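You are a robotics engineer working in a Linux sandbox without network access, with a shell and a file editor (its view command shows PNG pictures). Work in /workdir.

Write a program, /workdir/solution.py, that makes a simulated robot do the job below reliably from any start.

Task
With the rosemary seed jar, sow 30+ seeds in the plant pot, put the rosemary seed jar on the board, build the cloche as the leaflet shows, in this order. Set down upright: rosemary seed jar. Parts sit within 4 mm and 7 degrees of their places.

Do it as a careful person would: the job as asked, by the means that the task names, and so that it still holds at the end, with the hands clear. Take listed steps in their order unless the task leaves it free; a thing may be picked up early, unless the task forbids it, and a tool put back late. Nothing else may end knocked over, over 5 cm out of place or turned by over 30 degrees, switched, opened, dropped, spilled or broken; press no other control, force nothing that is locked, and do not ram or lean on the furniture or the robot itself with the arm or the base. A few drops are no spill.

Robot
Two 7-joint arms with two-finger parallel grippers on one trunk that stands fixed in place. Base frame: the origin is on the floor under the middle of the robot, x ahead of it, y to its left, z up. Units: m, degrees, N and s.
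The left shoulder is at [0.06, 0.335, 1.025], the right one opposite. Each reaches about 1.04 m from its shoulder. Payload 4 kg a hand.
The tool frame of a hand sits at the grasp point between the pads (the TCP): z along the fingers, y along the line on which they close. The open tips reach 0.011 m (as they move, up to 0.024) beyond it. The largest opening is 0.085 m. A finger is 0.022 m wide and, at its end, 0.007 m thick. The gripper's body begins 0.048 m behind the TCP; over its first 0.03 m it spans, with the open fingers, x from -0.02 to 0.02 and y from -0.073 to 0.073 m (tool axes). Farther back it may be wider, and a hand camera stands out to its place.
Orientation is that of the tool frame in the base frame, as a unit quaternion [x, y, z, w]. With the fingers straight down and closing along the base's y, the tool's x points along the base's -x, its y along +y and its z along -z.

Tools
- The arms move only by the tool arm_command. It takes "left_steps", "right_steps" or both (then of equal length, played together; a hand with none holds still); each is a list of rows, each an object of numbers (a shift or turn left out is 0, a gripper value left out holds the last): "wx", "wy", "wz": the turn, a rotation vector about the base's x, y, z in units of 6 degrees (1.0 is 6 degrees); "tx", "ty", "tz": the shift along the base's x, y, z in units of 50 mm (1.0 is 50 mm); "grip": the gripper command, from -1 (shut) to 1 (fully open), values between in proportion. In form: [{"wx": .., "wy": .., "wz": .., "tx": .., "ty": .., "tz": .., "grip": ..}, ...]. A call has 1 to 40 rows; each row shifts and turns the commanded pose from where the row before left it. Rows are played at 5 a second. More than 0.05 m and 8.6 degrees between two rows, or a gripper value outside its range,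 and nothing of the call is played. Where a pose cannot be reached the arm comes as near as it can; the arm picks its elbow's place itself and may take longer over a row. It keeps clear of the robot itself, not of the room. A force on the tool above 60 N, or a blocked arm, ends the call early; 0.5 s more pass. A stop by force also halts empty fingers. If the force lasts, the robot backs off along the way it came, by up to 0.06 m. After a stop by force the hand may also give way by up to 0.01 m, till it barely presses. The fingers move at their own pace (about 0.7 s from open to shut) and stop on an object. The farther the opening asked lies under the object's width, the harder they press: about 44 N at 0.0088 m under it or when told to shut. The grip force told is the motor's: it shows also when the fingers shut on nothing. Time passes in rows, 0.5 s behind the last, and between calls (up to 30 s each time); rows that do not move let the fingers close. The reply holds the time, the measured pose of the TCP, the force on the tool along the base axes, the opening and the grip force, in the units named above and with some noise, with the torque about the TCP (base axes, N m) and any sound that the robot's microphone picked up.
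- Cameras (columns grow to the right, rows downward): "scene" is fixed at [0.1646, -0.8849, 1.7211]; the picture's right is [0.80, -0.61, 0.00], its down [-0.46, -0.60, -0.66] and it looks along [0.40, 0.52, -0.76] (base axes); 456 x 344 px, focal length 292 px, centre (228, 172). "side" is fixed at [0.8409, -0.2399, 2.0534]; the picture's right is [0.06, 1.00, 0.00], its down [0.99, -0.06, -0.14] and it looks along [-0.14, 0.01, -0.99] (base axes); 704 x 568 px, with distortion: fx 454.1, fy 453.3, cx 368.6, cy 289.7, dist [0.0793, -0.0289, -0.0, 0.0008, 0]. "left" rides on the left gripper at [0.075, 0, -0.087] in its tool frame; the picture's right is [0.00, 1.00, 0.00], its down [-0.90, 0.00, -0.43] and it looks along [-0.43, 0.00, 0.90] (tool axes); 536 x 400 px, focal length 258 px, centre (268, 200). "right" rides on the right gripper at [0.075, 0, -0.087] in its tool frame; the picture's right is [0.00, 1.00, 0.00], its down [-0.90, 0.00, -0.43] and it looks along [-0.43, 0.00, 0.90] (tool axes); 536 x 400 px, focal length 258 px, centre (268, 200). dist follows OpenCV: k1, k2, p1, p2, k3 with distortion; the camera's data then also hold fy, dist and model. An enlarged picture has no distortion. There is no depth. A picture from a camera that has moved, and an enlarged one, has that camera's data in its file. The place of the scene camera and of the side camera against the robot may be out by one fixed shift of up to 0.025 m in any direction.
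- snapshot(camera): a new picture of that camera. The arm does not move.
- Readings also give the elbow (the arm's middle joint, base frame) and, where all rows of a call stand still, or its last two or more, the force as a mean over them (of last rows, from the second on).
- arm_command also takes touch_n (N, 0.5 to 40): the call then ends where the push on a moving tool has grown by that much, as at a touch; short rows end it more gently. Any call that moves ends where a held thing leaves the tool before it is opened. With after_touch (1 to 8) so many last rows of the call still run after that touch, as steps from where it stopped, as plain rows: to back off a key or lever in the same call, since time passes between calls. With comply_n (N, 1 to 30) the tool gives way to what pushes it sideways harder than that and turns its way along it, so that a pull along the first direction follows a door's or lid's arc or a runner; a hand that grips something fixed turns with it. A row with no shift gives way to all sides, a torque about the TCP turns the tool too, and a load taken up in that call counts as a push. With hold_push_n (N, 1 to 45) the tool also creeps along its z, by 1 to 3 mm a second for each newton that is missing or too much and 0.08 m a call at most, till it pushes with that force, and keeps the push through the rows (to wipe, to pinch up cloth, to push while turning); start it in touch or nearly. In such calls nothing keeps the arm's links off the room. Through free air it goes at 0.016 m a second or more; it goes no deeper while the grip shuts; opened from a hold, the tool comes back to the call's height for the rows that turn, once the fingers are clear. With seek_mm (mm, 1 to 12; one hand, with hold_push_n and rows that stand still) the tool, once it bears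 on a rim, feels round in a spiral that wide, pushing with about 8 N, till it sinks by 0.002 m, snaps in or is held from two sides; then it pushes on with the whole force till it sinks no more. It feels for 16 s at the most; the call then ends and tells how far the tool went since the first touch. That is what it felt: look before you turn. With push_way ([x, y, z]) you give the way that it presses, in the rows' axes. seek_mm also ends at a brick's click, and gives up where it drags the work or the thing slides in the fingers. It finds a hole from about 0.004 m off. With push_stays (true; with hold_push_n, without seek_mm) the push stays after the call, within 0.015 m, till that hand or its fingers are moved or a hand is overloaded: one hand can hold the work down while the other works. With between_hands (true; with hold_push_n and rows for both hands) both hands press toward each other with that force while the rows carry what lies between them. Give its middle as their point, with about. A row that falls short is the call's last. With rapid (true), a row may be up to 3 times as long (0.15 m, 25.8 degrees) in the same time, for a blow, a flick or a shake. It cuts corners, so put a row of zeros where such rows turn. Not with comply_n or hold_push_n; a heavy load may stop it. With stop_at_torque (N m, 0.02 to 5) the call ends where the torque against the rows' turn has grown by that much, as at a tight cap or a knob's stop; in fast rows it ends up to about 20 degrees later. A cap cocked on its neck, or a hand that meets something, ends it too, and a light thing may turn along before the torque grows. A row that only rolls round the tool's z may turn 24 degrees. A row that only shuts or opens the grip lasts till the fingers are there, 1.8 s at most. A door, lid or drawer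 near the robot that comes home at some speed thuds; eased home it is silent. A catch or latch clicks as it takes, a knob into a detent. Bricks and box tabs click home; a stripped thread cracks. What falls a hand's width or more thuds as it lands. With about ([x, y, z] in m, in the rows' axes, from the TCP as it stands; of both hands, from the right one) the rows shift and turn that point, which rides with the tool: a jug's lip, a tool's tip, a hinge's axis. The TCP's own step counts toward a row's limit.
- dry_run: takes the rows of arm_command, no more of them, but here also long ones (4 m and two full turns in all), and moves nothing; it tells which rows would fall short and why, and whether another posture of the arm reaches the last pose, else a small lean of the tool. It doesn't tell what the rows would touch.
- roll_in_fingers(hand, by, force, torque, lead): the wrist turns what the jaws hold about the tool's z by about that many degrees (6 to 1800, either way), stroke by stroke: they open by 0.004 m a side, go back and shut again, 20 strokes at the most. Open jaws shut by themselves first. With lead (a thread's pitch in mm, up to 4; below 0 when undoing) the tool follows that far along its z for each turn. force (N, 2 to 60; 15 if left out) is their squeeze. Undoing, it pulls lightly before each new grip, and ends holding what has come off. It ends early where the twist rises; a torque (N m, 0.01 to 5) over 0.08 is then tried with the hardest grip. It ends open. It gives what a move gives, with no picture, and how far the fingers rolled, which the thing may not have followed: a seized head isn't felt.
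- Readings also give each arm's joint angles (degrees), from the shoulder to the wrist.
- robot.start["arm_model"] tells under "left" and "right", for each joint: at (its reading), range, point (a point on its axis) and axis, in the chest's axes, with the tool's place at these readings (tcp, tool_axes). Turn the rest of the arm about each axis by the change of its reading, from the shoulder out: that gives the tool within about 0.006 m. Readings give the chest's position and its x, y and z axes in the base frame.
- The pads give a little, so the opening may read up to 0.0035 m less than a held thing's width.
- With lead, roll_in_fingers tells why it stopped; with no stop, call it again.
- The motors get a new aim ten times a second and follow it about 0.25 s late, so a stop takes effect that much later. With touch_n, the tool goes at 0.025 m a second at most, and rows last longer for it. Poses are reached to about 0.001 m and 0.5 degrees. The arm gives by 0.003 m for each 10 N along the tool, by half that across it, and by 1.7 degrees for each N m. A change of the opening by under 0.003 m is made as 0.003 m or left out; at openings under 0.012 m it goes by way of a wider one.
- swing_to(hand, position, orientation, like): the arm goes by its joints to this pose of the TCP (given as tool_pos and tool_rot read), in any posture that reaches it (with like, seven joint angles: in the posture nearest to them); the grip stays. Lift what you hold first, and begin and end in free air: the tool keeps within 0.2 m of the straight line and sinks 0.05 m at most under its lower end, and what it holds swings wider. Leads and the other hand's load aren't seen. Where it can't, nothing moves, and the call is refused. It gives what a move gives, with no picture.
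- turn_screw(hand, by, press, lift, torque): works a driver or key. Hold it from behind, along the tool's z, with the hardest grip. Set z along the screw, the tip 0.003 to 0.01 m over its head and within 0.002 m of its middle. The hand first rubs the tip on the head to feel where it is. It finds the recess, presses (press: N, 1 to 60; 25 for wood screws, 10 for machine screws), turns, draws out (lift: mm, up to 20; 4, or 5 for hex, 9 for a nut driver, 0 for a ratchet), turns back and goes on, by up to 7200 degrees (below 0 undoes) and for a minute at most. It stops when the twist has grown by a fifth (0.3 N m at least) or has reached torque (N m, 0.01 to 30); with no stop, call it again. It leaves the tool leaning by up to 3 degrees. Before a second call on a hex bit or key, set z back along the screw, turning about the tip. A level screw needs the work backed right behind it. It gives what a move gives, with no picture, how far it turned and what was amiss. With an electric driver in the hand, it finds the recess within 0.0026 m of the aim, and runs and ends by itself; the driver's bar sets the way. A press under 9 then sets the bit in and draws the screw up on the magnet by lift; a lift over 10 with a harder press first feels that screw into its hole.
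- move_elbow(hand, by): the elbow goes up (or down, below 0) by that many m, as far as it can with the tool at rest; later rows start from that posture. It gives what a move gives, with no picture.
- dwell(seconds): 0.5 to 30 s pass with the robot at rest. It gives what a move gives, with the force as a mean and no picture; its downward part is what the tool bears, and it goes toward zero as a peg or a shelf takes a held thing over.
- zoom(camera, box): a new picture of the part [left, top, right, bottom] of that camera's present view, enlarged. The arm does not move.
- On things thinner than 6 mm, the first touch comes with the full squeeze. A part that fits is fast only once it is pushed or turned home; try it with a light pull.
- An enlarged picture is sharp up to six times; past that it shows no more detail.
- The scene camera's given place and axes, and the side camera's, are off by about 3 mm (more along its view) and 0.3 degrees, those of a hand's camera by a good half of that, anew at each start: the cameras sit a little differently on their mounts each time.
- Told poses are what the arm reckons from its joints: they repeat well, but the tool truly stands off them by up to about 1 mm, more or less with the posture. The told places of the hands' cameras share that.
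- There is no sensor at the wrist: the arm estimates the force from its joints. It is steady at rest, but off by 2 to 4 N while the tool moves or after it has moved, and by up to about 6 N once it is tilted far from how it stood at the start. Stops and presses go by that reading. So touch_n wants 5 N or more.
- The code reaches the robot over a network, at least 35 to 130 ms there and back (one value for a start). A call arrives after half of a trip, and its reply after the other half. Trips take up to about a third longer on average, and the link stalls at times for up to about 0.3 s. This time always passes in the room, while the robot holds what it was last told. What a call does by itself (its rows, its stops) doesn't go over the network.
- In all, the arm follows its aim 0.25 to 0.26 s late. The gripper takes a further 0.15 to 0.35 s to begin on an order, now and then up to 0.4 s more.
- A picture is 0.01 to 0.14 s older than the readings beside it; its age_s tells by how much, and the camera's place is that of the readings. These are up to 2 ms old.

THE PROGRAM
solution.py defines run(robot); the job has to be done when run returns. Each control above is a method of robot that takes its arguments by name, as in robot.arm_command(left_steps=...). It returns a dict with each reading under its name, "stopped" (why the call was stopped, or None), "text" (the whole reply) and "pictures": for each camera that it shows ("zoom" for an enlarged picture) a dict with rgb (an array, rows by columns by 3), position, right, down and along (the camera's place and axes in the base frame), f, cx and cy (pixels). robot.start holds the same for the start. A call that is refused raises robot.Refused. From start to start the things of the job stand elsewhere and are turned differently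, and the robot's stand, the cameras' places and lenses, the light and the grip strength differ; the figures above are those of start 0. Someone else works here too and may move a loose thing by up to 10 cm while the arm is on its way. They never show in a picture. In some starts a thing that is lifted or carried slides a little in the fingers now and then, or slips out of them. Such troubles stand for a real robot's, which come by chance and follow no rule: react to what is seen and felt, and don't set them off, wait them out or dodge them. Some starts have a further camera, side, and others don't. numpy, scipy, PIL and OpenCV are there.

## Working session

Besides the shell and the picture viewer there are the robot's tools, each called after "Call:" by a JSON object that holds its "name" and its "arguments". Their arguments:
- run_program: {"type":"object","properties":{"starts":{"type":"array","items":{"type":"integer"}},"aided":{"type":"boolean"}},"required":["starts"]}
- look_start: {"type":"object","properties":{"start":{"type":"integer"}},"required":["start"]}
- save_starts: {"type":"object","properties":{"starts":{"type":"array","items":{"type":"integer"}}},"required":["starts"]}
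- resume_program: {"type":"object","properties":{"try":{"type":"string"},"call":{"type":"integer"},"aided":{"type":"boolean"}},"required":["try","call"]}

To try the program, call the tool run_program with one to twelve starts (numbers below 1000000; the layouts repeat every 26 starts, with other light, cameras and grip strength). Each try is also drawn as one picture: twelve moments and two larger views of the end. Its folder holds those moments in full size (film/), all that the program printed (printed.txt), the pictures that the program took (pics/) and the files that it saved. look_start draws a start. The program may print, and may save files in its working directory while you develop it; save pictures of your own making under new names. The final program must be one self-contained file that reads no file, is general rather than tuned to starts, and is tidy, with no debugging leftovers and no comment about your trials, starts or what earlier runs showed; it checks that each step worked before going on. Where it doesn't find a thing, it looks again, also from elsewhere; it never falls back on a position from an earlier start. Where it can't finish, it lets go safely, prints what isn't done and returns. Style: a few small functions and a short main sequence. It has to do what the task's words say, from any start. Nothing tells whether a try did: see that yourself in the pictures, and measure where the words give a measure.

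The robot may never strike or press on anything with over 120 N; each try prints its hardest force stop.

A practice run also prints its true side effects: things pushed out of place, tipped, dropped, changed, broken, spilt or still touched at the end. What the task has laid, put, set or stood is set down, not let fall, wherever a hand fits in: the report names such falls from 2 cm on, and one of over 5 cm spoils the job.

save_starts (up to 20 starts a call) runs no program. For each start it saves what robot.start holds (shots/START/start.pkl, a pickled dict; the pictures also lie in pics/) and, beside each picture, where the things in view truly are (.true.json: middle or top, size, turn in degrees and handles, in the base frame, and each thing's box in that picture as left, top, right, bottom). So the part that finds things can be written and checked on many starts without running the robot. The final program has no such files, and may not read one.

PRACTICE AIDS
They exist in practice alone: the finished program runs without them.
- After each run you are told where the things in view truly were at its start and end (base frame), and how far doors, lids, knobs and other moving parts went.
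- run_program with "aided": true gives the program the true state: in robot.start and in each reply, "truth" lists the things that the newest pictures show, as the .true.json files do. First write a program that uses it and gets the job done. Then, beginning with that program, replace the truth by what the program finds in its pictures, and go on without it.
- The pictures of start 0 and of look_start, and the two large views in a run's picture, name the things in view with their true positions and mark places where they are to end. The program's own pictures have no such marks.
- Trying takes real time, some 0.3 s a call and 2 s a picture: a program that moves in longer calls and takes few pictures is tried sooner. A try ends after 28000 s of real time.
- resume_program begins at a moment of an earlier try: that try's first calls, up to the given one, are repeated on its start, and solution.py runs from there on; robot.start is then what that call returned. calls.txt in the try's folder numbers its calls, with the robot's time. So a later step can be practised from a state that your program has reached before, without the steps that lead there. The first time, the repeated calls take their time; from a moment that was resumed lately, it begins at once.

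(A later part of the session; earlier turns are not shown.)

View /workdir/w/o.png

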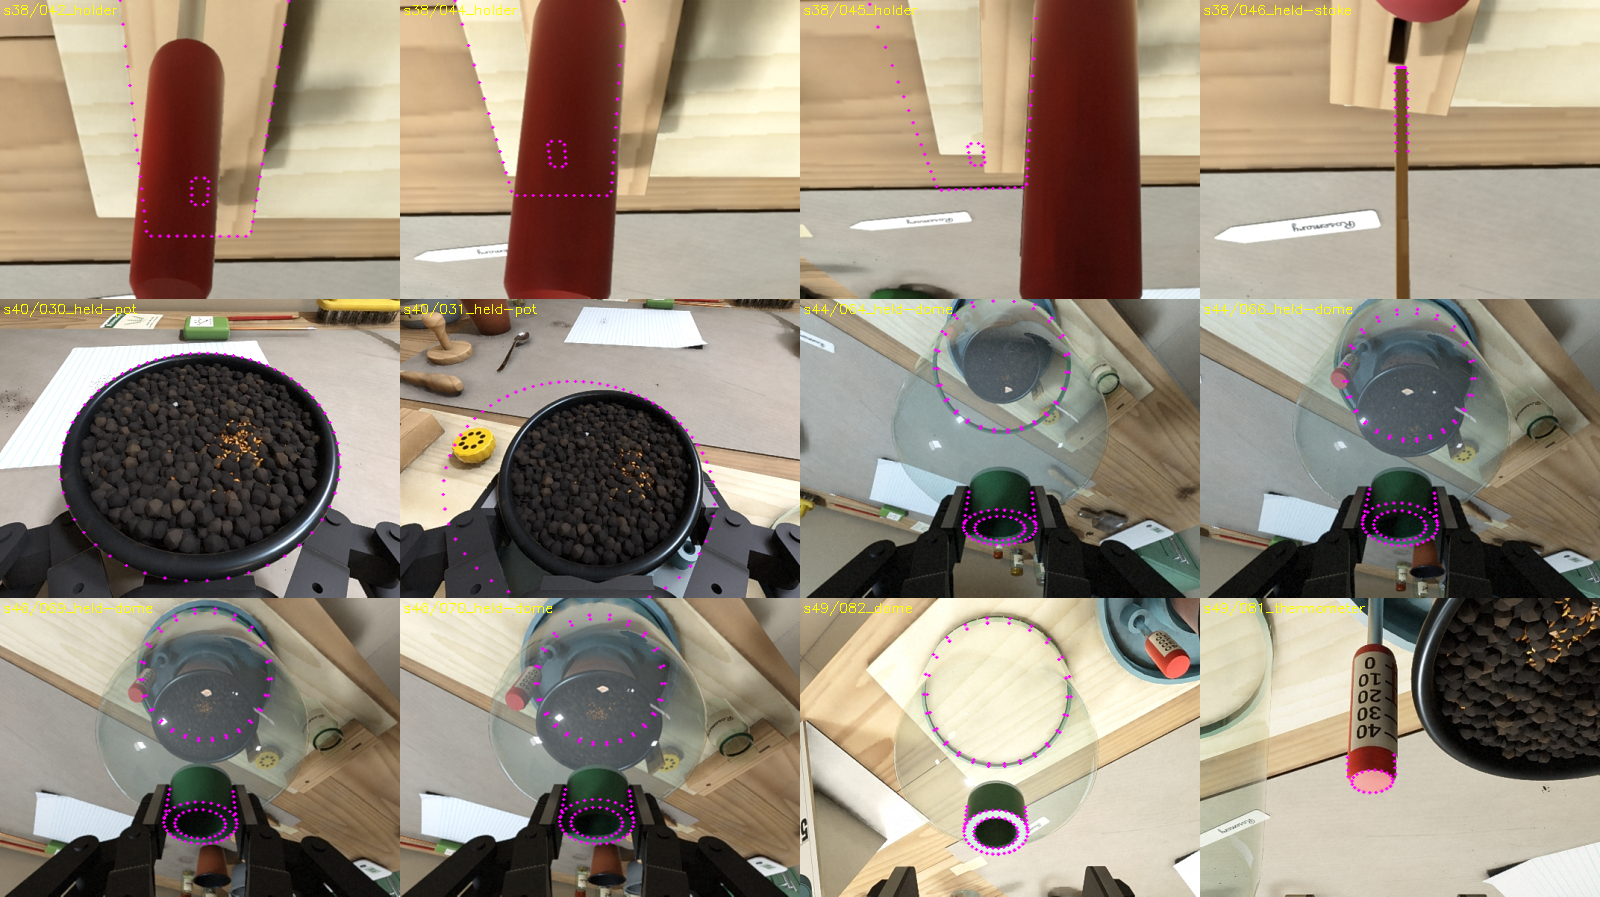

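```bash
cd /workdir; cat build.sh; wc -l src/*.py; cat src/a_base.py src/b_arm.py
```

```text
cd /workdir; cat src/a_base.py src/b_arm.py src/c_eyes.py src/d_paths.py src/e_steps.py > w/clean.py
if [ "$1" = clean ]; then cp w/clean.py solution.py; else cat w/clean.py src/y_dev.py > solution.py; fi
python -c "import ast;ast.parse(open('solution.py').read())"; wc -l w/clean.py
   72 src/a_base.py
  198 src/b_arm.py
  276 src/c_eyes.py
  144 src/d_paths.py
  395 src/e_steps.py
  188 src/x_aided.py
   98 src/y_dev.py
 1371 total
"""Sow rosemary from its jar, put the jar on the board and build the cloche."""
import itertools
from collections import namedtuple

import cv2
import numpy as np
from scipy.ndimage import gaussian_filter, map_coordinates
from scipy.spatial.transform import Rotation as Rot

X, Y, Z = np.eye(3)
MAT, BOARD, JAR_ALOFT, HIGH = 0.803, 0.808, 1.012, 1.16
SOCKET_RADIUS, SOCKET_TOP, DISH_FLOOR, POT_SEAT, PLUG_SEAT = 0.0585, 0.031, 0.007, 0.027, 0.174
RODS, ROD_OFFSET, HOLDER_FLOOR = ('stake', 'thermometer'), 0.0452, 0.004
SEEDS_WANTED, SEED_AREA = 30, 0.8e-6

# Each thing as a stack of upright cylinders: radius and top above its foot.
SHAPES = {
    'dish': [(0.084, 0.022), (0.044, 0.037)],
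    'pot': [(0.051, 0.085)],
    'jar': [(0.020, 0.086)],
    'dome': [(0.076, 0.125), (0.062, 0.148), (0.042, 0.160), (0.020, 0.186)],
    'plug': [(0.019, 0.025)],
    'stake': [(0.012, 0.115)],
    'thermometer': [(0.010, 0.115)],
    'holder': [(0.026, 0.030)],
}

# How each thing is held: the point of its axis `height` above its foot lies on the pads, `reach` beyond the TCP.
# The fingers come at `opening`, are told to go to `squeeze` and have lost the thing under `empty`.
Grip = namedtuple('Grip', 'height reach leans roll opening squeeze empty standoff')
GRIPS = {
    'jar': Grip(0.048, 0.0, (70,), 180, 0.085, 0.034, 0.036, 0.09),
    'pot': Grip(0.0366, 0.004, (70,), 180, 0.085, 0.0765, 0.07, 0.11),
    'stake': Grip(0.114, 0.0115, (20, 35, 50), 0, 0.035, 0.0, 0.0015, 0.07),
    'thermometer': Grip(0.114, 0.0115, (20, 35, 50), 0, 0.035, 0.0, 0.008, 0.07),
    'dome': Grip(0.176, 0.011, (20, 32, 45), 0, 0.070, 0.028, 0.033, 0.07),
    'plug': Grip(0.023, 0.015, (15, 28, 40), 0, 0.055, 0.028, 0.033, 0.08),
}
FINGERTIP = (0.007, 0, 0.023)

# What each thing goes into or onto, and how high above that one's foot its own foot ends.
SEATS = {'jar': ('board', 0.0), 'pot': ('dish', POT_SEAT), 'stake': ('dish', DISH_FLOOR),
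         'thermometer': ('dish', DISH_FLOOR), 'dome': ('dish', DISH_FLOOR), 'plug': ('dome', PLUG_SEAT)}


class Setback(Exception):
    """Something slipped, was shifted or was in the way; the step may be tried again."""


class Trouble(Exception):
    """A step cannot be done."""


def heading(yaw):
    return np.array([np.cos(np.radians(yaw)), np.sin(np.radians(yaw)), 0.0])


def bearing(way):
    return np.degrees(np.arctan2(way[..., 1], way[..., 0]))


def at_height(p, z):
    return np.array([p[0], p[1], z])


def apart(a, b):
    return float(np.hypot(a[0] - b[0], a[1] - b[1]))


def attitude(yaw, lean, roll=0.0):
    """Fingers `lean` degrees ahead of straight down; roll 0 has the camera below, 180 on top."""
    return Rot.from_euler('ZYZ', [yaw, 180 - lean, roll], degrees=True)


# ---------------------------------------------------------------- the arms

# A held thing, with its foot and its axis in the tool frame.
Load = namedtuple('Load', 'name foot axis')


def hand_balls(opening):
    """The hand as balls in its tool frame: x, y, z and radius."""
    knuckle = 0.047 + 0.13 * opening
    finger = [(0, opening / 2 + 0.001, 0.006, 0.012), (0, opening / 2 + 0.005, -0.025, 0.016),
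              (0, 0.030 + 0.33 * opening, -0.050, 0.020), (0, knuckle, -0.080, 0.020), (0.060, 0.022, -0.156, 0.028)]
    body = [(0.082, 0, -0.100, 0.024), (-0.038, 0, -0.104, 0.025), (0, 0, -0.072, 0.025), (0, 0, -0.115, 0.040)]
    wrist = [(0, 0, z, 0.046) for z in np.arange(-0.15, -0.32, -0.04)]
    return np.vstack([finger, np.array(finger) * [1, -1, 1, 1], body, wrist])


class Arm:
    """One arm: its readings, its moves, what it holds and a model of its joints."""

    def __init__(self, robot, hand):
        self.robot, self.hand, self.reply = robot, hand, robot.start
        self.side = 1 if hand == 'left' else -1
        model = robot.start['arm_model'][hand]
        axes, chest = np.array(robot.start['chest axes']), np.array(robot.start['chest position'])
        self.zero, self.limits = np.radians(model['at']), np.radians(model['range'])
        self.points = np.vstack([model['point'], model['tcp']]) @ axes + chest
        self.axes = np.array(model['axis']) @ axes
        self.axes /= np.linalg.norm(self.axes, axis=1, keepdims=True)
        self.tool = Rot.from_matrix((np.array(model['tool_axes']) @ axes).T).as_matrix()
        self.aim = self.pos, self.rot
        self.camera, self.load = Camera(self), None

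    def read(self, name):
        return np.array(self.reply[f'{self.hand}_{name}'])

    @property
    def pos(self):
        return self.read('tool_pos')

    @property
    def rot(self):
        return Rot.from_quat(self.read('tool_rot'))

    @property
    def joints(self):
        return np.radians(self.read('joint angles'))

    @property
    def foot(self):
        """Where the foot of the held thing is."""
        return self.pos + self.rot.apply(self.load.foot)

    def hold(self, name, foot, axis):
        self.load = Load(name, *self.rot.inv().apply([foot - self.pos, axis]))

    def chain(self, q):
        """Joint points with the TCP, joint axes and tool rotation, for many postures at once."""
        turn, shift = np.tile(np.eye(3), (len(q), 1, 1)), np.zeros((len(q), 3))
        points, axes = [], []
        for i in range(7):
            points.append(turn @ self.points[i] + shift)
            axes.append(turn @ self.axes[i])
            turn = turn @ Rot.from_rotvec(np.outer(q[:, i] - self.zero[i], self.axes[i])).as_matrix()
            shift = points[-1] - turn @ self.points[i]
        points.append(turn @ self.points[7] + shift)
        return np.stack(points, 1), np.stack(axes, 1), turn @ self.tool

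    def solve(self, q, pos, rot, rounds):
        """Least joint motion from q toward the poses; gives the postures and how far they miss."""
        for _ in range(rounds):
            points, axes, tool = self.chain(q)
            twist = Rot.from_matrix(rot.as_matrix() @ tool.transpose(0, 2, 1)).as_rotvec()
            miss = np.hstack([pos - points[:, 7], twist])
            jac = np.concatenate([np.cross(axes, points[:, 7:] - points[:, :7]), axes], 2)
            step = (jac @ np.linalg.solve(jac.transpose(0, 2, 1) @ jac + 2e-4 * np.eye(6), miss[..., None]))[..., 0]
            step /= np.maximum(1, np.abs(step).max(1, keepdims=True) / 0.4)
            q = np.clip(q + step, *self.limits.T)
        return q, np.linalg.norm(miss * [1, 1, 1, 0.2, 0.2, 0.2], axis=1)

    def balls(self, q, hand):
        """Centres and radii of balls that cover the hand and the arm."""
        points, _, tool = self.chain(q)
        forearm = points[:, 3:4] + np.linspace(0, 1, 7)[:, None] * (points[:, 5:6] - points[:, 3:4])
        centres = np.hstack([points[:, 7:] + hand[:, :3] @ tool.transpose(0, 2, 1), forearm])
        return centres, np.r_[hand[:, 3], [0.06] * 7]

    def send(self, rows, **options):
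        """Plays rows; after a stop the robot aims at where the tool is, and so does this arm."""
        for first in range(0, len(rows), 40):
            self.reply = self.robot.arm_command(**{self.hand + '_steps': rows[first:first + 40]}, **options)
            if self.reply['stopped']:
                self.aim = self.pos, self.rot
                break
        return self.reply['stopped']

    def follow(self, poses, step=0.03, turn=6.0, **options):
        """Straight lines through the poses; gives the reason if the call was stopped."""
        rows = []
        for pos, rot in poses:
            shift, twist = pos - self.aim[0], (rot * self.aim[1].inv()).as_rotvec(degrees=True)
            count = int(max(1, np.ceil(np.linalg.norm(shift) / step), np.ceil(np.linalg.norm(twist) / turn)))
            values = np.r_[shift / 0.05, twist / 6] / count
            rows += [dict(zip(('tx', 'ty', 'tz', 'wx', 'wy', 'wz'), values.tolist()))] * count
            self.aim = pos, rot
        return self.send(rows, **options)

    def move(self, pos, rot=None, **options):
        return self.follow([(pos, self.aim[1] if rot is None else rot)], **options)

    def shift(self, by, **options):
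        return self.move(self.aim[0] + by, **options)

    def grip(self, opening):
        self.send([{'grip': float(np.clip(opening / 0.0425 - 1, -1, 1))}])

    def wait(self, seconds):
        self.reply = self.robot.dwell(seconds=seconds)

    def swing(self, pos, rot, posture):
        self.reply = self.robot.swing_to(hand=self.hand, position=pos.tolist(), orientation=rot.as_quat().tolist(),
                                         like=np.degrees(posture).tolist())
        self.aim = self.pos, self.rot


# ---------------------------------------------------------------- choosing a way

Leg = namedtuple('Leg', 'paths cylinders opening')


def clearance(centres, radii, cylinders):
    """Each ball's gap to the nearest of the cylinders (x, y, radius, top) or to the table."""
    sideways = np.linalg.norm(centres[..., None, :2] - cylinders[:, :2], axis=-1) - cylinders[:, 2]
    above = centres[..., None, 2] - cylinders[:, 3]
    gaps = np.hypot(np.maximum(sideways, 0), np.maximum(above, 0)).min(-1)
    return np.minimum(gaps, centres[..., 2] - BOARD + 0.02) - radii


def posture_costs(arm, q, miss, leg):
    """Costs for lack of room, of joint travel, of wrist bend and of reach; 10 is too much."""
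    def lack(value, wanted):
        return 10 * np.maximum(0, 1 - value / wanted) ** 3
    spare = np.degrees(np.minimum(q - arm.limits[:, 0], arm.limits[:, 1] - q)).min(1)
    gaps = clearance(*arm.balls(q, hand_balls(leg.opening)), leg.cylinders)
    return np.array([lack(gaps, 0.03).sum(1), lack(spare, 30),
                     0.6 * lack(np.degrees(np.abs(q[:, 5])), 40), (miss / 0.003) ** 2])


def path_cost(arm, q, paths, leg):
    """Plays equally long paths from the postures q; gives the cost of each and the last postures."""
    points, _, tool = arm.chain(q)
    pos, rot, costs = points[:, 7], Rot.from_matrix(tool), []
    for poses in zip(*paths):
        shift = np.array([p for p, _ in poses]) - pos
        twist = (Rot.concatenate([r for _, r in poses]) * rot.inv()).as_rotvec()
        count = int(1 + max(np.abs(shift).max() / 0.04, np.abs(twist).max() / 0.2))
        for _ in range(count):
            pos, rot = pos + shift / count, Rot.from_rotvec(twist / count) * rot
            q, miss = arm.solve(q, pos, rot, 3)
            costs.append(posture_costs(arm, q, miss, leg))
    return (np.max(costs, 0) + np.mean(costs, 0)).sum(0), q


def first_postures(arm, pos, rot):
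    """Distinct elbow-up postures that reach a pose."""
    toward = bearing(pos - 0.31 * rot.apply(Z) - arm.points[1])
    seeds = np.radians([(swivel - toward, 25, swivel, 90, a, b, c) for swivel in (-35, 0, 35)
                        for a in (-110, 0, 110) for b in (-60, 60) for c in (-140, -30, 60, 150)])
    q, miss = arm.solve(seeds, pos, rot, 30)
    kept = []
    for posture in q[(miss < 0.001) & (arm.chain(q)[0][:, 3, 2] > 1.2)]:
        if all(np.abs(posture - other).max() > 0.5 for other in kept):
            kept.append(posture)
    return kept


def best_way(arm, legs, swing):
    """Cheapest path of the first leg that also leaves a way through the later legs.

    A leg has alternative paths, the cylinders to keep clear of and the fingers' opening.
    Gives the cost, the posture to begin in and the path.
    """
    starts = [(q, path) for path in legs[0].paths for q in (first_postures(arm, *path[0]) if swing else [arm.joints])]
    if not starts:
        return np.inf, None, None
    q, origin = np.array([posture for posture, _ in starts]), np.arange(len(starts))
    on_the_way = [posture_costs(arm, q + share * (arm.joints - q), 0 * origin, legs[0])[0] for share in np.arange(0, 1, 0.1)]
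    effort = 0.05 * np.abs(q - arm.joints).max(1) + swing * np.max(on_the_way, 0)
    cost, q = path_cost(arm, q, [path for _, path in starts], legs[0])
    cost += effort
    for leg in legs[1:]:
        kept = np.argsort(cost)[:20]
        repeated = np.repeat(kept, len(leg.paths))
        more, q = path_cost(arm, q[repeated], leg.paths * len(kept), leg)
        cost, origin = cost[repeated] + more, origin[repeated]
    best = np.argmin(cost)
    return (cost[best], *starts[origin[best]])
```

```bash
cd /workdir; cat src/c_eyes.py src/d_paths.py
```

```text
# ---------------------------------------------------------------- what things look like

def ring(radius, height, count=32, arc=180, thick=0.0, squash=1.0):
    """Outline points of a level circle as rows of place, tangent and the radius of the wire."""
    a = np.radians(arc) * ((np.arange(count) + 0.5) / count * 2 - 1)
    cos, sin, one = np.cos(a), np.sin(a), np.ones(count)
    return np.c_[squash * radius * cos, radius * sin, height * one, -squash * sin, cos, 0 * one, thick * one]


def line(start, end, count=8, thick=0.0):
    way, share = np.subtract(end, start), (np.arange(count) + 0.5) / count
    return np.c_[start + np.outer(share, way), np.tile(way / np.linalg.norm(way), (count, 1)), thick * np.ones(count)]


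def flanks(low, high, radii, count=8):
    """The two sides of an upright cylinder or cone."""
    return np.vstack([line(low * Z, high * Z, count, side * np.linspace(*radii, count)) for side in (1, -1)])


def frame(half_x, half_y, height, counts):
    corners = [(x * half_x, y * half_y, height) for x, y in ((1, -1), (1, 1), (-1, 1), (-1, -1), (1, -1))]
    return np.vstack([line(a, b, count) for a, b, count in zip(corners, corners[1:], 2 * counts)])


def shifted(parts, by):
    return np.vstack(parts) + np.r_[by, 0, 0, 0, 0]


def mirrored(start, end, count, by):
    return np.vstack([line(start, end, count), line(np.multiply(start, by), np.multiply(end, by), count)])


# Outline points, patches (colour and points), the weight of each, the least that the first ones have to show,
# and whether the look's x turns to the camera.
Look = namedtuple('Look', 'outline patches weights least round')


def look_of(least, outline, patches=(), is_round=True):
    return Look(np.vstack(outline), [(colour, points[:, :3]) for colour, _, points in patches],
                np.array([1] + [weight for _, weight, _ in patches]), np.atleast_1d(least), is_round)


def tinted(colour, weight, inside, outside):
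    return [(colour, weight, inside), (colour, -weight, outside)]


def pot_rim(squash):
    """The outline and the patches of the pot's dark rim."""
    return ([ring(0.0476, 0.0819, 64, thick=0.002, squash=squash)],
            tinted('dark', 0.7, ring(0.0476, 0.082, squash=squash), ring(0.0508, 0.083, squash=squash)))


PADS = [mirrored(start, end, count, (1, -1, 1)) for start, end, count in (
    ((0.011, 0.0441, 0.0082), (0.011, 0.0494, 0.0082), 6), ((0.011, 0.0441, -0.0255), (0.011, 0.0494, -0.0255), 6),
    ((0.011, 0.0442, -0.024), (0.011, 0.0442, 0.008), 10), ((0.011, 0.0493, -0.024), (0.011, 0.0493, 0.008), 10),
    ((0.006, 0.0429, 0.0118), (-0.007, 0.0429, 0.0118), 10), ((-0.0108, 0.0429, -0.024), (-0.0108, 0.0429, 0.006), 16))]
ROUND_SOCKET = [ring(0.008, 0, 24), ring(0.0044, 0, 16)]
SLOT = [frame(0.0077, 0.012, 0, (8, 6)), frame(0.0022, 0.0068, 0, (8, 4))]
DISH_RIM = np.vstack([ring(0.0837, 0.0219, 48), ring(0.0789, 0.0219, 48)])
LOOKS = {
    'pads': look_of(0.3, PADS, is_round=False),
    'board': look_of(0.3, [frame(0.28, 0.1, 0, (20, 48))], is_round=False),
    'dish': look_of((0.42, 0.4), [DISH_RIM, ring(0.0837, 0, 12, 70)],
                    tinted('blue', 0.3, ring(0.072, 0.015, 16), ring(0.105, 0.01, 12))),
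    'dish under glass': look_of(0.25, [DISH_RIM[np.abs(DISH_RIM[:, 0]) < 0.045]]),
    'sockets': look_of(0.3, [shifted(ROUND_SOCKET, (SOCKET_RADIUS, 0, SOCKET_TOP)),
                             shifted(SLOT, (-SOCKET_RADIUS, 0, SOCKET_TOP))], is_round=False),
    'stake socket': look_of(0.3, SLOT, is_round=False),
    'thermometer socket': look_of(0.3, ROUND_SOCKET + [flanks(-0.02, 0, (0.008, 0.008), 4)]),
    'pot': look_of((0.45, 0.6), pot_rim(1)[0],
                   [('soil', 0.5, np.vstack([ring(0.012, 0.075, 8), ring(0.025, 0.075, 16)]))] + pot_rim(1)[1]),
    'jar': look_of((0.4, 0.5), [ring(0.0152, 0.070, 40, thick=0.0017), ring(0.0152, 0.070, 24, thick=-0.0017),
                                flanks(0.004, 0.056, (0.0201, 0.0201))],
                   tinted('green', 0.3, ring(0.0152, 0.071, 16), ring(0.024, 0.071, 8))),
    'dome': look_of((0.35, 0.4), [ring(0.0189, 0.186), ring(0.0132, 0.186, 24), flanks(0.16, 0.184, (0.0188, 0.0188), 6),
                                  ring(0.0733, 0.0027, 24, thick=0.0017), ring(0.0733, 0.0027, 24, thick=-0.0017)],
                    tinted('green', 0.3, ring(0.016, 0.186, 12), ring(0.035, 0.18, 12))),
    'plug': look_of((0.35, 0.35), [ring(0.0177, 0.025), flanks(0.014, 0.024, (0.0188, 0.0188), 4), ring(0.0188, 0.0128, 12, 60)],
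                    tinted('yellow', 0.3, ring(0.015, 0.025, 12), ring(0.034, 0.02, 12))),
    'holder': look_of(0.35, [frame(0.0198, 0.07, 0.029, (24, 12)), shifted([ring(0.0034, 0.029, 10)], ROD_OFFSET * Y),
                             shifted([frame(0.0028, 0.0067, 0.029, (4, 2))], -ROD_OFFSET * Y)], is_round=False),
    'stake': look_of(0.38, [frame(0.0015, 0.009, 0.115, (8, 4))] + [
        mirrored((0.0015, y, 0.085), (0.0015, y, 0.113), 4, (-1, 1, 1)) for y in (0.009, -0.009)], is_round=False),
    'thermometer': look_of((0.3, 0.6), [ring(0.0058, 0.115, 20), flanks(0.105, 0.114, (0.0068, 0.0068), 4)],
                           tinted('red', 0.5, ring(0.004, 0.115, 8), ring(0.011, 0.115, 12))),
    'held pot': look_of(0.5, *pot_rim(0.94), is_round=False),
    'held stake': look_of(0.45, [mirrored((0.0015, 0.006, 0.0005), (0.0015, 0.006, 0.025), 10, (-1, 1, 1)),
                                 line((-0.0012, 0.006, 0), (0.0012, 0.006, 0), 10)],
                          tinted('tan', 0.3, line((0, 0.006, 0.0004), (0, 0.006, 0.004)),
                                 line((0, 0.006, -0.0004), (0, 0.006, -0.004))), is_round=False),
    'held thermometer': look_of(0.3, [mirrored((0, 0.0007, 0.0002), (0, 0.0024, 0.004), 10, (1, -1, 1)),
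                                      flanks(0.005, 0.064, (0.0025, 0.0025), 12), ring(0.0006, 0.0003, 4, 60),
                                      ring(0.0069, 0.0719, 12, 60), flanks(0.074, 0.09, (0.0069, 0.0069), 4)]),
}
LOOKS.update({'held ' + name: LOOKS[name]._replace(least=np.array([0.28])) for name in ('jar', 'dome', 'plug')})

# Hue with its tolerance in degrees, and the saturation that counts in full.
COLOURS = {'blue': (200, 35, 0.2), 'green': (150, 55, 0.22), 'yellow': (51, 22, 0.5), 'red': (2, 14, 0.45),
           'tan': (35, 20, 0.5)}


# ---------------------------------------------------------------- pictures

def ramp(value, low, high):
    return np.clip((value - low) / (high - low), 0, 1)


class View:
    """A picture with its camera, and its maps of edges and colours."""

    def __init__(self, picture, eye, turn=Rot.identity()):
        self.rgb, self.eye, self.f = picture['rgb'].astype(np.float32), eye, picture['f']
        self.axes = turn.apply([picture['right'], picture['down'], picture['along']])
        self.centre = np.array([picture['cx'], picture['cy']]) - 0.5
        self.maps = {}

    def local(self, points):
        return (points - self.eye) @ self.axes.T

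    def pixels(self, local):
        return self.centre + self.f * local[..., :2] / np.maximum(local[..., 2:], 0.01)

    def edges(self):
        """Edge direction as a doubled angle; its length is near 1 on the crest of any clear edge."""
        smooth = cv2.GaussianBlur(np.sqrt(self.rgb), (0, 0), 1.0)
        dx, dy = (cv2.Scharr(smooth, -1, *order) / 32 for order in ((1, 0), (0, 1)))
        xx, yy, xy = (dx * dx).sum(2), (dy * dy).sum(2), (dx * dy).sum(2)
        floor = 0.02 + 3 * np.percentile(xx + yy, 30)
        return ((xx - yy + 2j * xy) / (cv2.dilate(xx + yy, np.ones((3, 3))) + floor)).astype(np.complex64)

    def soil(self):
        """Where the picture is dark and crumbly."""
        grey = np.sqrt(self.rgb).mean(2)
        crumbs = np.abs(gaussian_filter(grey, 1.5) - gaussian_filter(grey, 4))
        return ramp(gaussian_filter(crumbs, 4), 0.1, 0.2) * ramp(gaussian_filter(grey, 4), 9, 7.5)

    def redness(self):
        return self.rgb[..., 0] - self.rgb[..., 1]

    def grey(self):
        return self.rgb.mean(2)

    def dark(self):
        """Where the picture is dark but for thin glints."""
        return ramp(cv2.morphologyEx(self.grey(), cv2.MORPH_OPEN, np.ones((11, 11))), 80, 50)

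    def colour(self, name):
        hue, saturation, value = cv2.split(cv2.cvtColor(cv2.blur(self.rgb, (3, 3)) / 255, cv2.COLOR_RGB2HSV))
        wanted, tolerance, full = COLOURS[name]
        return (ramp(np.abs((hue - wanted + 180) % 360 - 180), tolerance, tolerance / 2)
                * ramp(saturation, 0.6 * full, full) * ramp(value, 0.04, 0.1))

    def layer(self, name, blur):
        if (name, blur) not in self.maps:
            if blur:
                made = gaussian_filter(self.layer(name, 0), blur) * (np.sqrt(1 + blur) if name == 'edges' else 1)
            else:
                made = self.colour(name) if name in COLOURS else getattr(self, name)()
            self.maps[name, blur] = made
        return self.maps[name, blur]

    def sample(self, name, local, blur=0):
        at = self.pixels(local)
        return map_coordinates(self.layer(name, blur), [at[..., 1], at[..., 0]], order=int(blur < 2))


def turns(poses):
    """The rotations of poses, each given as foot, tilt as a level rotation vector, and yaw."""
    return (Rot.from_rotvec(poses[..., 3:] * [1, 1, 0], degrees=True)
            * Rot.from_rotvec(poses[..., 3:] * Z, degrees=True))


def placing(view, look, poses):
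    """For each pose, the look's axes and its foot in the camera's frame."""
    if look.round:
        poses = np.c_[poses[:, :5], bearing(view.eye - poses[:, :3])]
    return (view.axes @ turns(poses).as_matrix()).transpose(0, 2, 1), view.local(poses[:, None, :3])


def outline_at(view, look, axes, feet):
    """The outline's points in the camera's frame, and their normals in the picture as complex numbers."""
    points, wire = look.outline[:, :3] @ axes + feet, look.outline[:, 6:]
    normals = np.cross(points, look.outline[:, 3:6] @ axes)
    square = (normals ** 2).sum(-1, keepdims=True)
    return (points + normals * wire / np.sqrt(np.maximum(square - wire ** 2, 1e-5)),
            normals[..., 0] + 1j * normals[..., 1] + 1e-12)


def match(view, look, poses, blur=0):
    """For each pose, the share of the outline that lies on edges and of each patch that has its colour."""
    axes, feet = placing(view, look, poses)
    points, normals = outline_at(view, look, axes, feet)
    shares = [(view.sample('edges', points, blur) * normals.conj() / normals).real]
    shares += [view.sample(colour, spots @ axes + feet, blur) for colour, spots in look.patches]
    return np.column_stack([share.mean(1) for share in shares])


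def fit(view, look, pose, reach, gain=0.0):
    """The best pose near a guess, or None where the look isn't there: a grid search, then differential evolution.

    Each row of reach is the largest change of the pose in one way. The guess stays unless it is beaten by `gain`.
    """
    size = np.radians(np.linalg.norm(look.outline[:, :3], axis=1).max())
    spans, step = np.linalg.norm(reach * [1, 1, 1, size, size, size], axis=1), 0.001
    while np.prod(2 * np.ceil(spans / step) + 1) > 20000:
        step *= 1.2
    counts = np.ceil(spans / step)
    tries = np.array(list(itertools.product(*[np.arange(-n, n + 1) / n for n in counts])))
    blur, random = 0.1 * step * view.f / max(0.1, view.local(pose[:3])[2]), np.random.default_rng(0)
    for shrink in 0.85 ** np.arange(30):
        scores = match(view, look, pose + tries @ reach, min(2, int(blur * shrink))) @ look.weights
        order = np.argsort(0.02 * (tries ** 2).sum(1) - scores)
        elite = tries[order[:80]]
        a, b, c = random.choice(elite, (3, 800))
        tries = np.vstack([elite, a + 0.6 * (b - c) + 0.3 * shrink * random.normal(size=a.shape) / counts]).clip(-1, 1)
    poses = np.array([pose, pose + elite[0] @ reach])
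    shares = match(view, look, poses)
    best = np.argmax(shares @ look.weights + (gain, 0))
    return poses[best] if (shares[best, :len(look.least)] > look.least).all() else None


def ways(level=0.0, up=0.0, yaw=0.0, tilt=0.0, pivot=0.0):
    """The reach of a fit along the base's axes; it tilts about a point `pivot` above the foot."""
    sizes = np.array([level, level, up, tilt, tilt, yaw])
    reach = np.diag(sizes)
    reach[3, 1], reach[4, 0] = np.radians(tilt) * pivot, -np.radians(tilt) * pivot
    return reach[sizes > 0]


class Camera:
    """A hand's camera; the pads in its first picture tell where on the hand it really sits."""

    def __init__(self, arm):
        self.arm, self.first, self.to_tool = arm, arm.robot.start['pictures'][arm.hand], arm.rot.inv()
        self.size = np.array(self.first['rgb'].shape[1::-1])
        told = self.to_tool.apply(self.first['position'] - arm.pos)
        pads = fit(View(self.first, told, self.to_tool), LOOKS['pads'], np.zeros(6), ways(0.006, 0.008))
        self.mount = told if pads is None else told - pads[:3]

    @property
    def eye(self):
        return self.arm.pos + self.arm.rot.apply(self.mount)

    def enlarge(self, low, high):
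        reply = self.arm.robot.zoom(camera=self.arm.hand, box=np.r_[low, high].astype(int).tolist())
        return View(reply['pictures']['zoom'], self.eye)

    def whole(self):
        """The whole view, put together from its four quarters enlarged."""
        half = self.size // 2
        rows = [[self.enlarge(half * (x, y), half * (x + 1, y + 1)) for x in (0, 1)] for y in (0, 1)]
        view = rows[0][0]
        view.rgb = np.vstack([np.hstack([tile.rgb for tile in row]) for row in rows])
        return view

    def close_up(self, look, poses):
        """A picture that holds the look at all these poses, and the part of the look that is in view."""
        lens = View(self.first, self.eye, self.arm.rot * self.to_tool)
        points = outline_at(lens, look, *placing(lens, look, poses))[0]
        at = lens.pixels(points)
        inside = ((at[0] > 0) & (at[0] < self.size)).all(1)
        if inside.mean() < 0.3:
            return None, None
        at = at[:, inside].reshape(-1, 2).clip(0, self.size)
        shares = 1 / 6, lens.f * 0.08 / np.median(points[..., 2]) / self.size[1], *(1.15 * np.ptp(at, axis=0) / self.size)
        box = self.size * min(1, max(shares))
        low = ((at.min(0) + at.max(0) - box) / 2).clip(0, self.size - box)
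        return self.enlarge(low, low + box), look._replace(outline=look.outline[inside])

    def measure(self, name, foot, reach, yaw=0.0, axis=Z, gain=0.0):
        """The pose of a look near a guess, or None where it isn't there."""
        guess = np.r_[foot, Rot.align_vectors([axis], [Z])[0].as_rotvec(degrees=True)[:2], yaw]
        view, look = self.close_up(LOOKS[name], guess + np.vstack([0 * guess, reach, -reach]))
        return view and fit(view, look, guess, reach, gain)


# ---------------------------------------------------------------- the bench and the ways over it

YAWS = range(-60, 61, 12)


class Bench:
    """The arms, and where the foot of each thing was last seen and how it was turned."""

    def __init__(self, robot):
        self.arms = [Arm(robot, 'left'), Arm(robot, 'right')]
        self.at, self.yaw = {}, {}

    def other(self, arm):
        return self.arms[arm is self.arms[0]]

    def cylinders(self, *left_out):
        """What the arms keep clear of: the things, the robot's trunk and the leaflet's side of the table."""
        rows = [(*p[:2], radius, p[2] + top) for name, p in self.at.items() if name not in left_out
                for radius, top in SHAPES.get(name, [])]
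        rows += [(0, 0, 0.05, 2.0)] + [(0.06, y, 0.12, 0.89) for y in (-0.35, -0.12, 0.12, 0.35)]
        if 'holder' in self.at:
            ends = [self.at['holder'] + s * 0.048 * heading(self.yaw['holder'] + 90) for s in (1, -1)]
            rows += [(x, y, 0.028, z + 0.03) for x, y, z in ends]
        if 'board' in self.at:
            x, y = self.at['board'][:2]
            rows += [(x + dx, y - dy, 0.05, 1.07) for dx in (-0.06, 0, 0.06) for dy in np.arange(0.356, 0.7, 0.1)]
        return np.array(rows)

    def height_over(self, name, start, end):
        """Lowest height of a thing's foot that clears all that stands between two places."""
        cylinders = self.cylinders(name)
        line = np.linspace(start[:2], end[:2], 40)
        gaps = np.linalg.norm(line[:, None] - cylinders[:, :2], axis=-1).min(0) - cylinders[:, 2]
        height = cylinders[gaps < SHAPES[name][0][0] + 0.02, 3].max(initial=BOARD) + 0.015
        return max(height, JAR_ALOFT) if name == 'jar' else height

    def outward(self, name):
        """From the dish's middle toward a rod's socket."""
        return heading(self.yaw['dish']) * (1 if name == 'thermometer' else -1)

    def seat(self, name):
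        """Where a part's foot is to end."""
        base, height = SEATS[name]
        return self.at[base] + height * Z + (SOCKET_RADIUS * self.outward(name) if name in RODS else 0)

    def free_spots(self):
        """The places on the board with most room around them."""
        cylinders, yaw = self.cylinders('jar'), self.yaw['board']
        spots = np.array([self.at['board'] + u * heading(yaw) + v * heading(yaw + 90)
                          for u in np.arange(-0.24, 0.245, 0.015) for v in np.arange(-0.06, 0.065, 0.02)])
        room = (np.linalg.norm(spots[:, None, :2] - cylinders[:, :2], axis=-1) - cylinders[:, 2]).min(1)
        return spots[room > 0.75 * room.max()]


def tcp_for(name, foot, rot):
    return foot + GRIPS[name].height * Z - rot.apply(GRIPS[name].reach * Z)


def leaving(pos, rot, back):
    """From a pose back along the fingers, then up."""
    away = pos - back * rot.apply(Z)
    return [(pos, rot), (away, rot), (at_height(away, max(away[2] + 0.01, HIGH)), rot)]


def yaws_for(name, yaw):
    """The stake is flat, so the fingers have to be in line with its slot."""
    return [yaw % 180 - 90] if name == 'stake' else YAWS


def fetch_leg(bench, name, lean):
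    """From high up to a stand-off, on to the grasp, and up with the thing."""
    grip, foot, paths = GRIPS[name], bench.at[name], []
    lifted = at_height(foot, bench.height_over(name, foot, bench.seat(name)))
    for yaw in yaws_for(name, bench.yaw['holder']):
        rot = attitude(yaw, lean, grip.roll)
        paths.append(leaving(tcp_for(name, foot, rot), rot, grip.standoff)[::-1] + [(tcp_for(name, lifted, rot), rot)])
    return Leg(paths, bench.cylinders(name), grip.opening)


def place_leg(bench, name, lean):
    """Across to above the seat, down, and away."""
    grip, paths = GRIPS[name], []
    seats = bench.free_spots() if name == 'jar' else [bench.seat(name)]
    for yaw, seat in itertools.product(yaws_for(name, bench.yaw['dish']), seats):
        rot, above = attitude(yaw, lean, grip.roll), at_height(seat, bench.height_over(name, bench.at[name], seat))
        paths.append([(tcp_for(name, above, rot), rot)] + leaving(tcp_for(name, seat, rot), rot, 0.07))
    return Leg(paths, bench.cylinders(name, *['pot'] * (name in RODS)), grip.opening)


def pour_leg(bench):
    """The jar's mouth stays over the pot's middle and sinks while the hand rolls, and back."""
    grip, paths = GRIPS['jar'], []
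    mouth = attitude(0, grip.leans[0], 180).inv().apply((0.086 - grip.height) * Z)
    for yaw, way in itertools.product(YAWS, (1, -1)):
        path = []
        for roll in np.linspace(0, 160, 11):
            rot = attitude(yaw, np.interp(roll, (0, 90, 160), (grip.leans[0], 76, 93)), 180 + way * roll)
            height = np.interp(roll, (0, 90, 125, 150), (JAR_ALOFT + 0.086 - MAT, 0.175, 0.147, 0.137))
            path.append((bench.at['pot'] + height * Z - rot.apply(mouth), rot))
        paths.append(path + path[-2::-1])
    return Leg(paths, bench.cylinders('jar', 'pot'), 0.04)


def plans_for(bench, name):
    """The legs that take a thing to its seat, for each lean of the hand."""
    for lean in GRIPS[name].leans:
        pouring = [pour_leg(bench)] if name == 'jar' else []
        yield [fetch_leg(bench, name, lean), *pouring, place_leg(bench, name, lean)]


def pose_plan(bench, pos, rot):
    return [Leg([[(np.array(pos), rot)]], bench.cylinders(), 0.085)]


def rise(arm):
    if arm.pos[2] < HIGH - 0.02:
        arm.move(at_height(arm.pos, HIGH))


def park(bench, arm):
    """Out of the way at its own side, with its camera on the board."""
    spot = (0.32, 0.56 * arm.side, 1.25)
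    if np.linalg.norm(arm.pos - spot) > 0.02:
        rise(arm)
        _, posture, path = best_way(arm, pose_plan(bench, spot, attitude(-50 * arm.side, 58, 180)), swing=True)
        arm.swing(*path[0], posture)


def begin(bench, plans):
    """Swings an arm to the start of the first easy plan, or else of the easiest; the other arm parks."""
    options = []
    for legs in plans:
        options += [(*best_way(arm, legs, swing=True), arm) for arm in bench.arms]
        cost, posture, path, arm = min(options, key=lambda option: option[0])
        if cost < 5:
            break
    if cost > 200:
        raise Trouble('no arm has a clear way')
    park(bench, bench.other(arm))
    rise(arm)
    arm.swing(*path[0], posture)
    return arm, path
```

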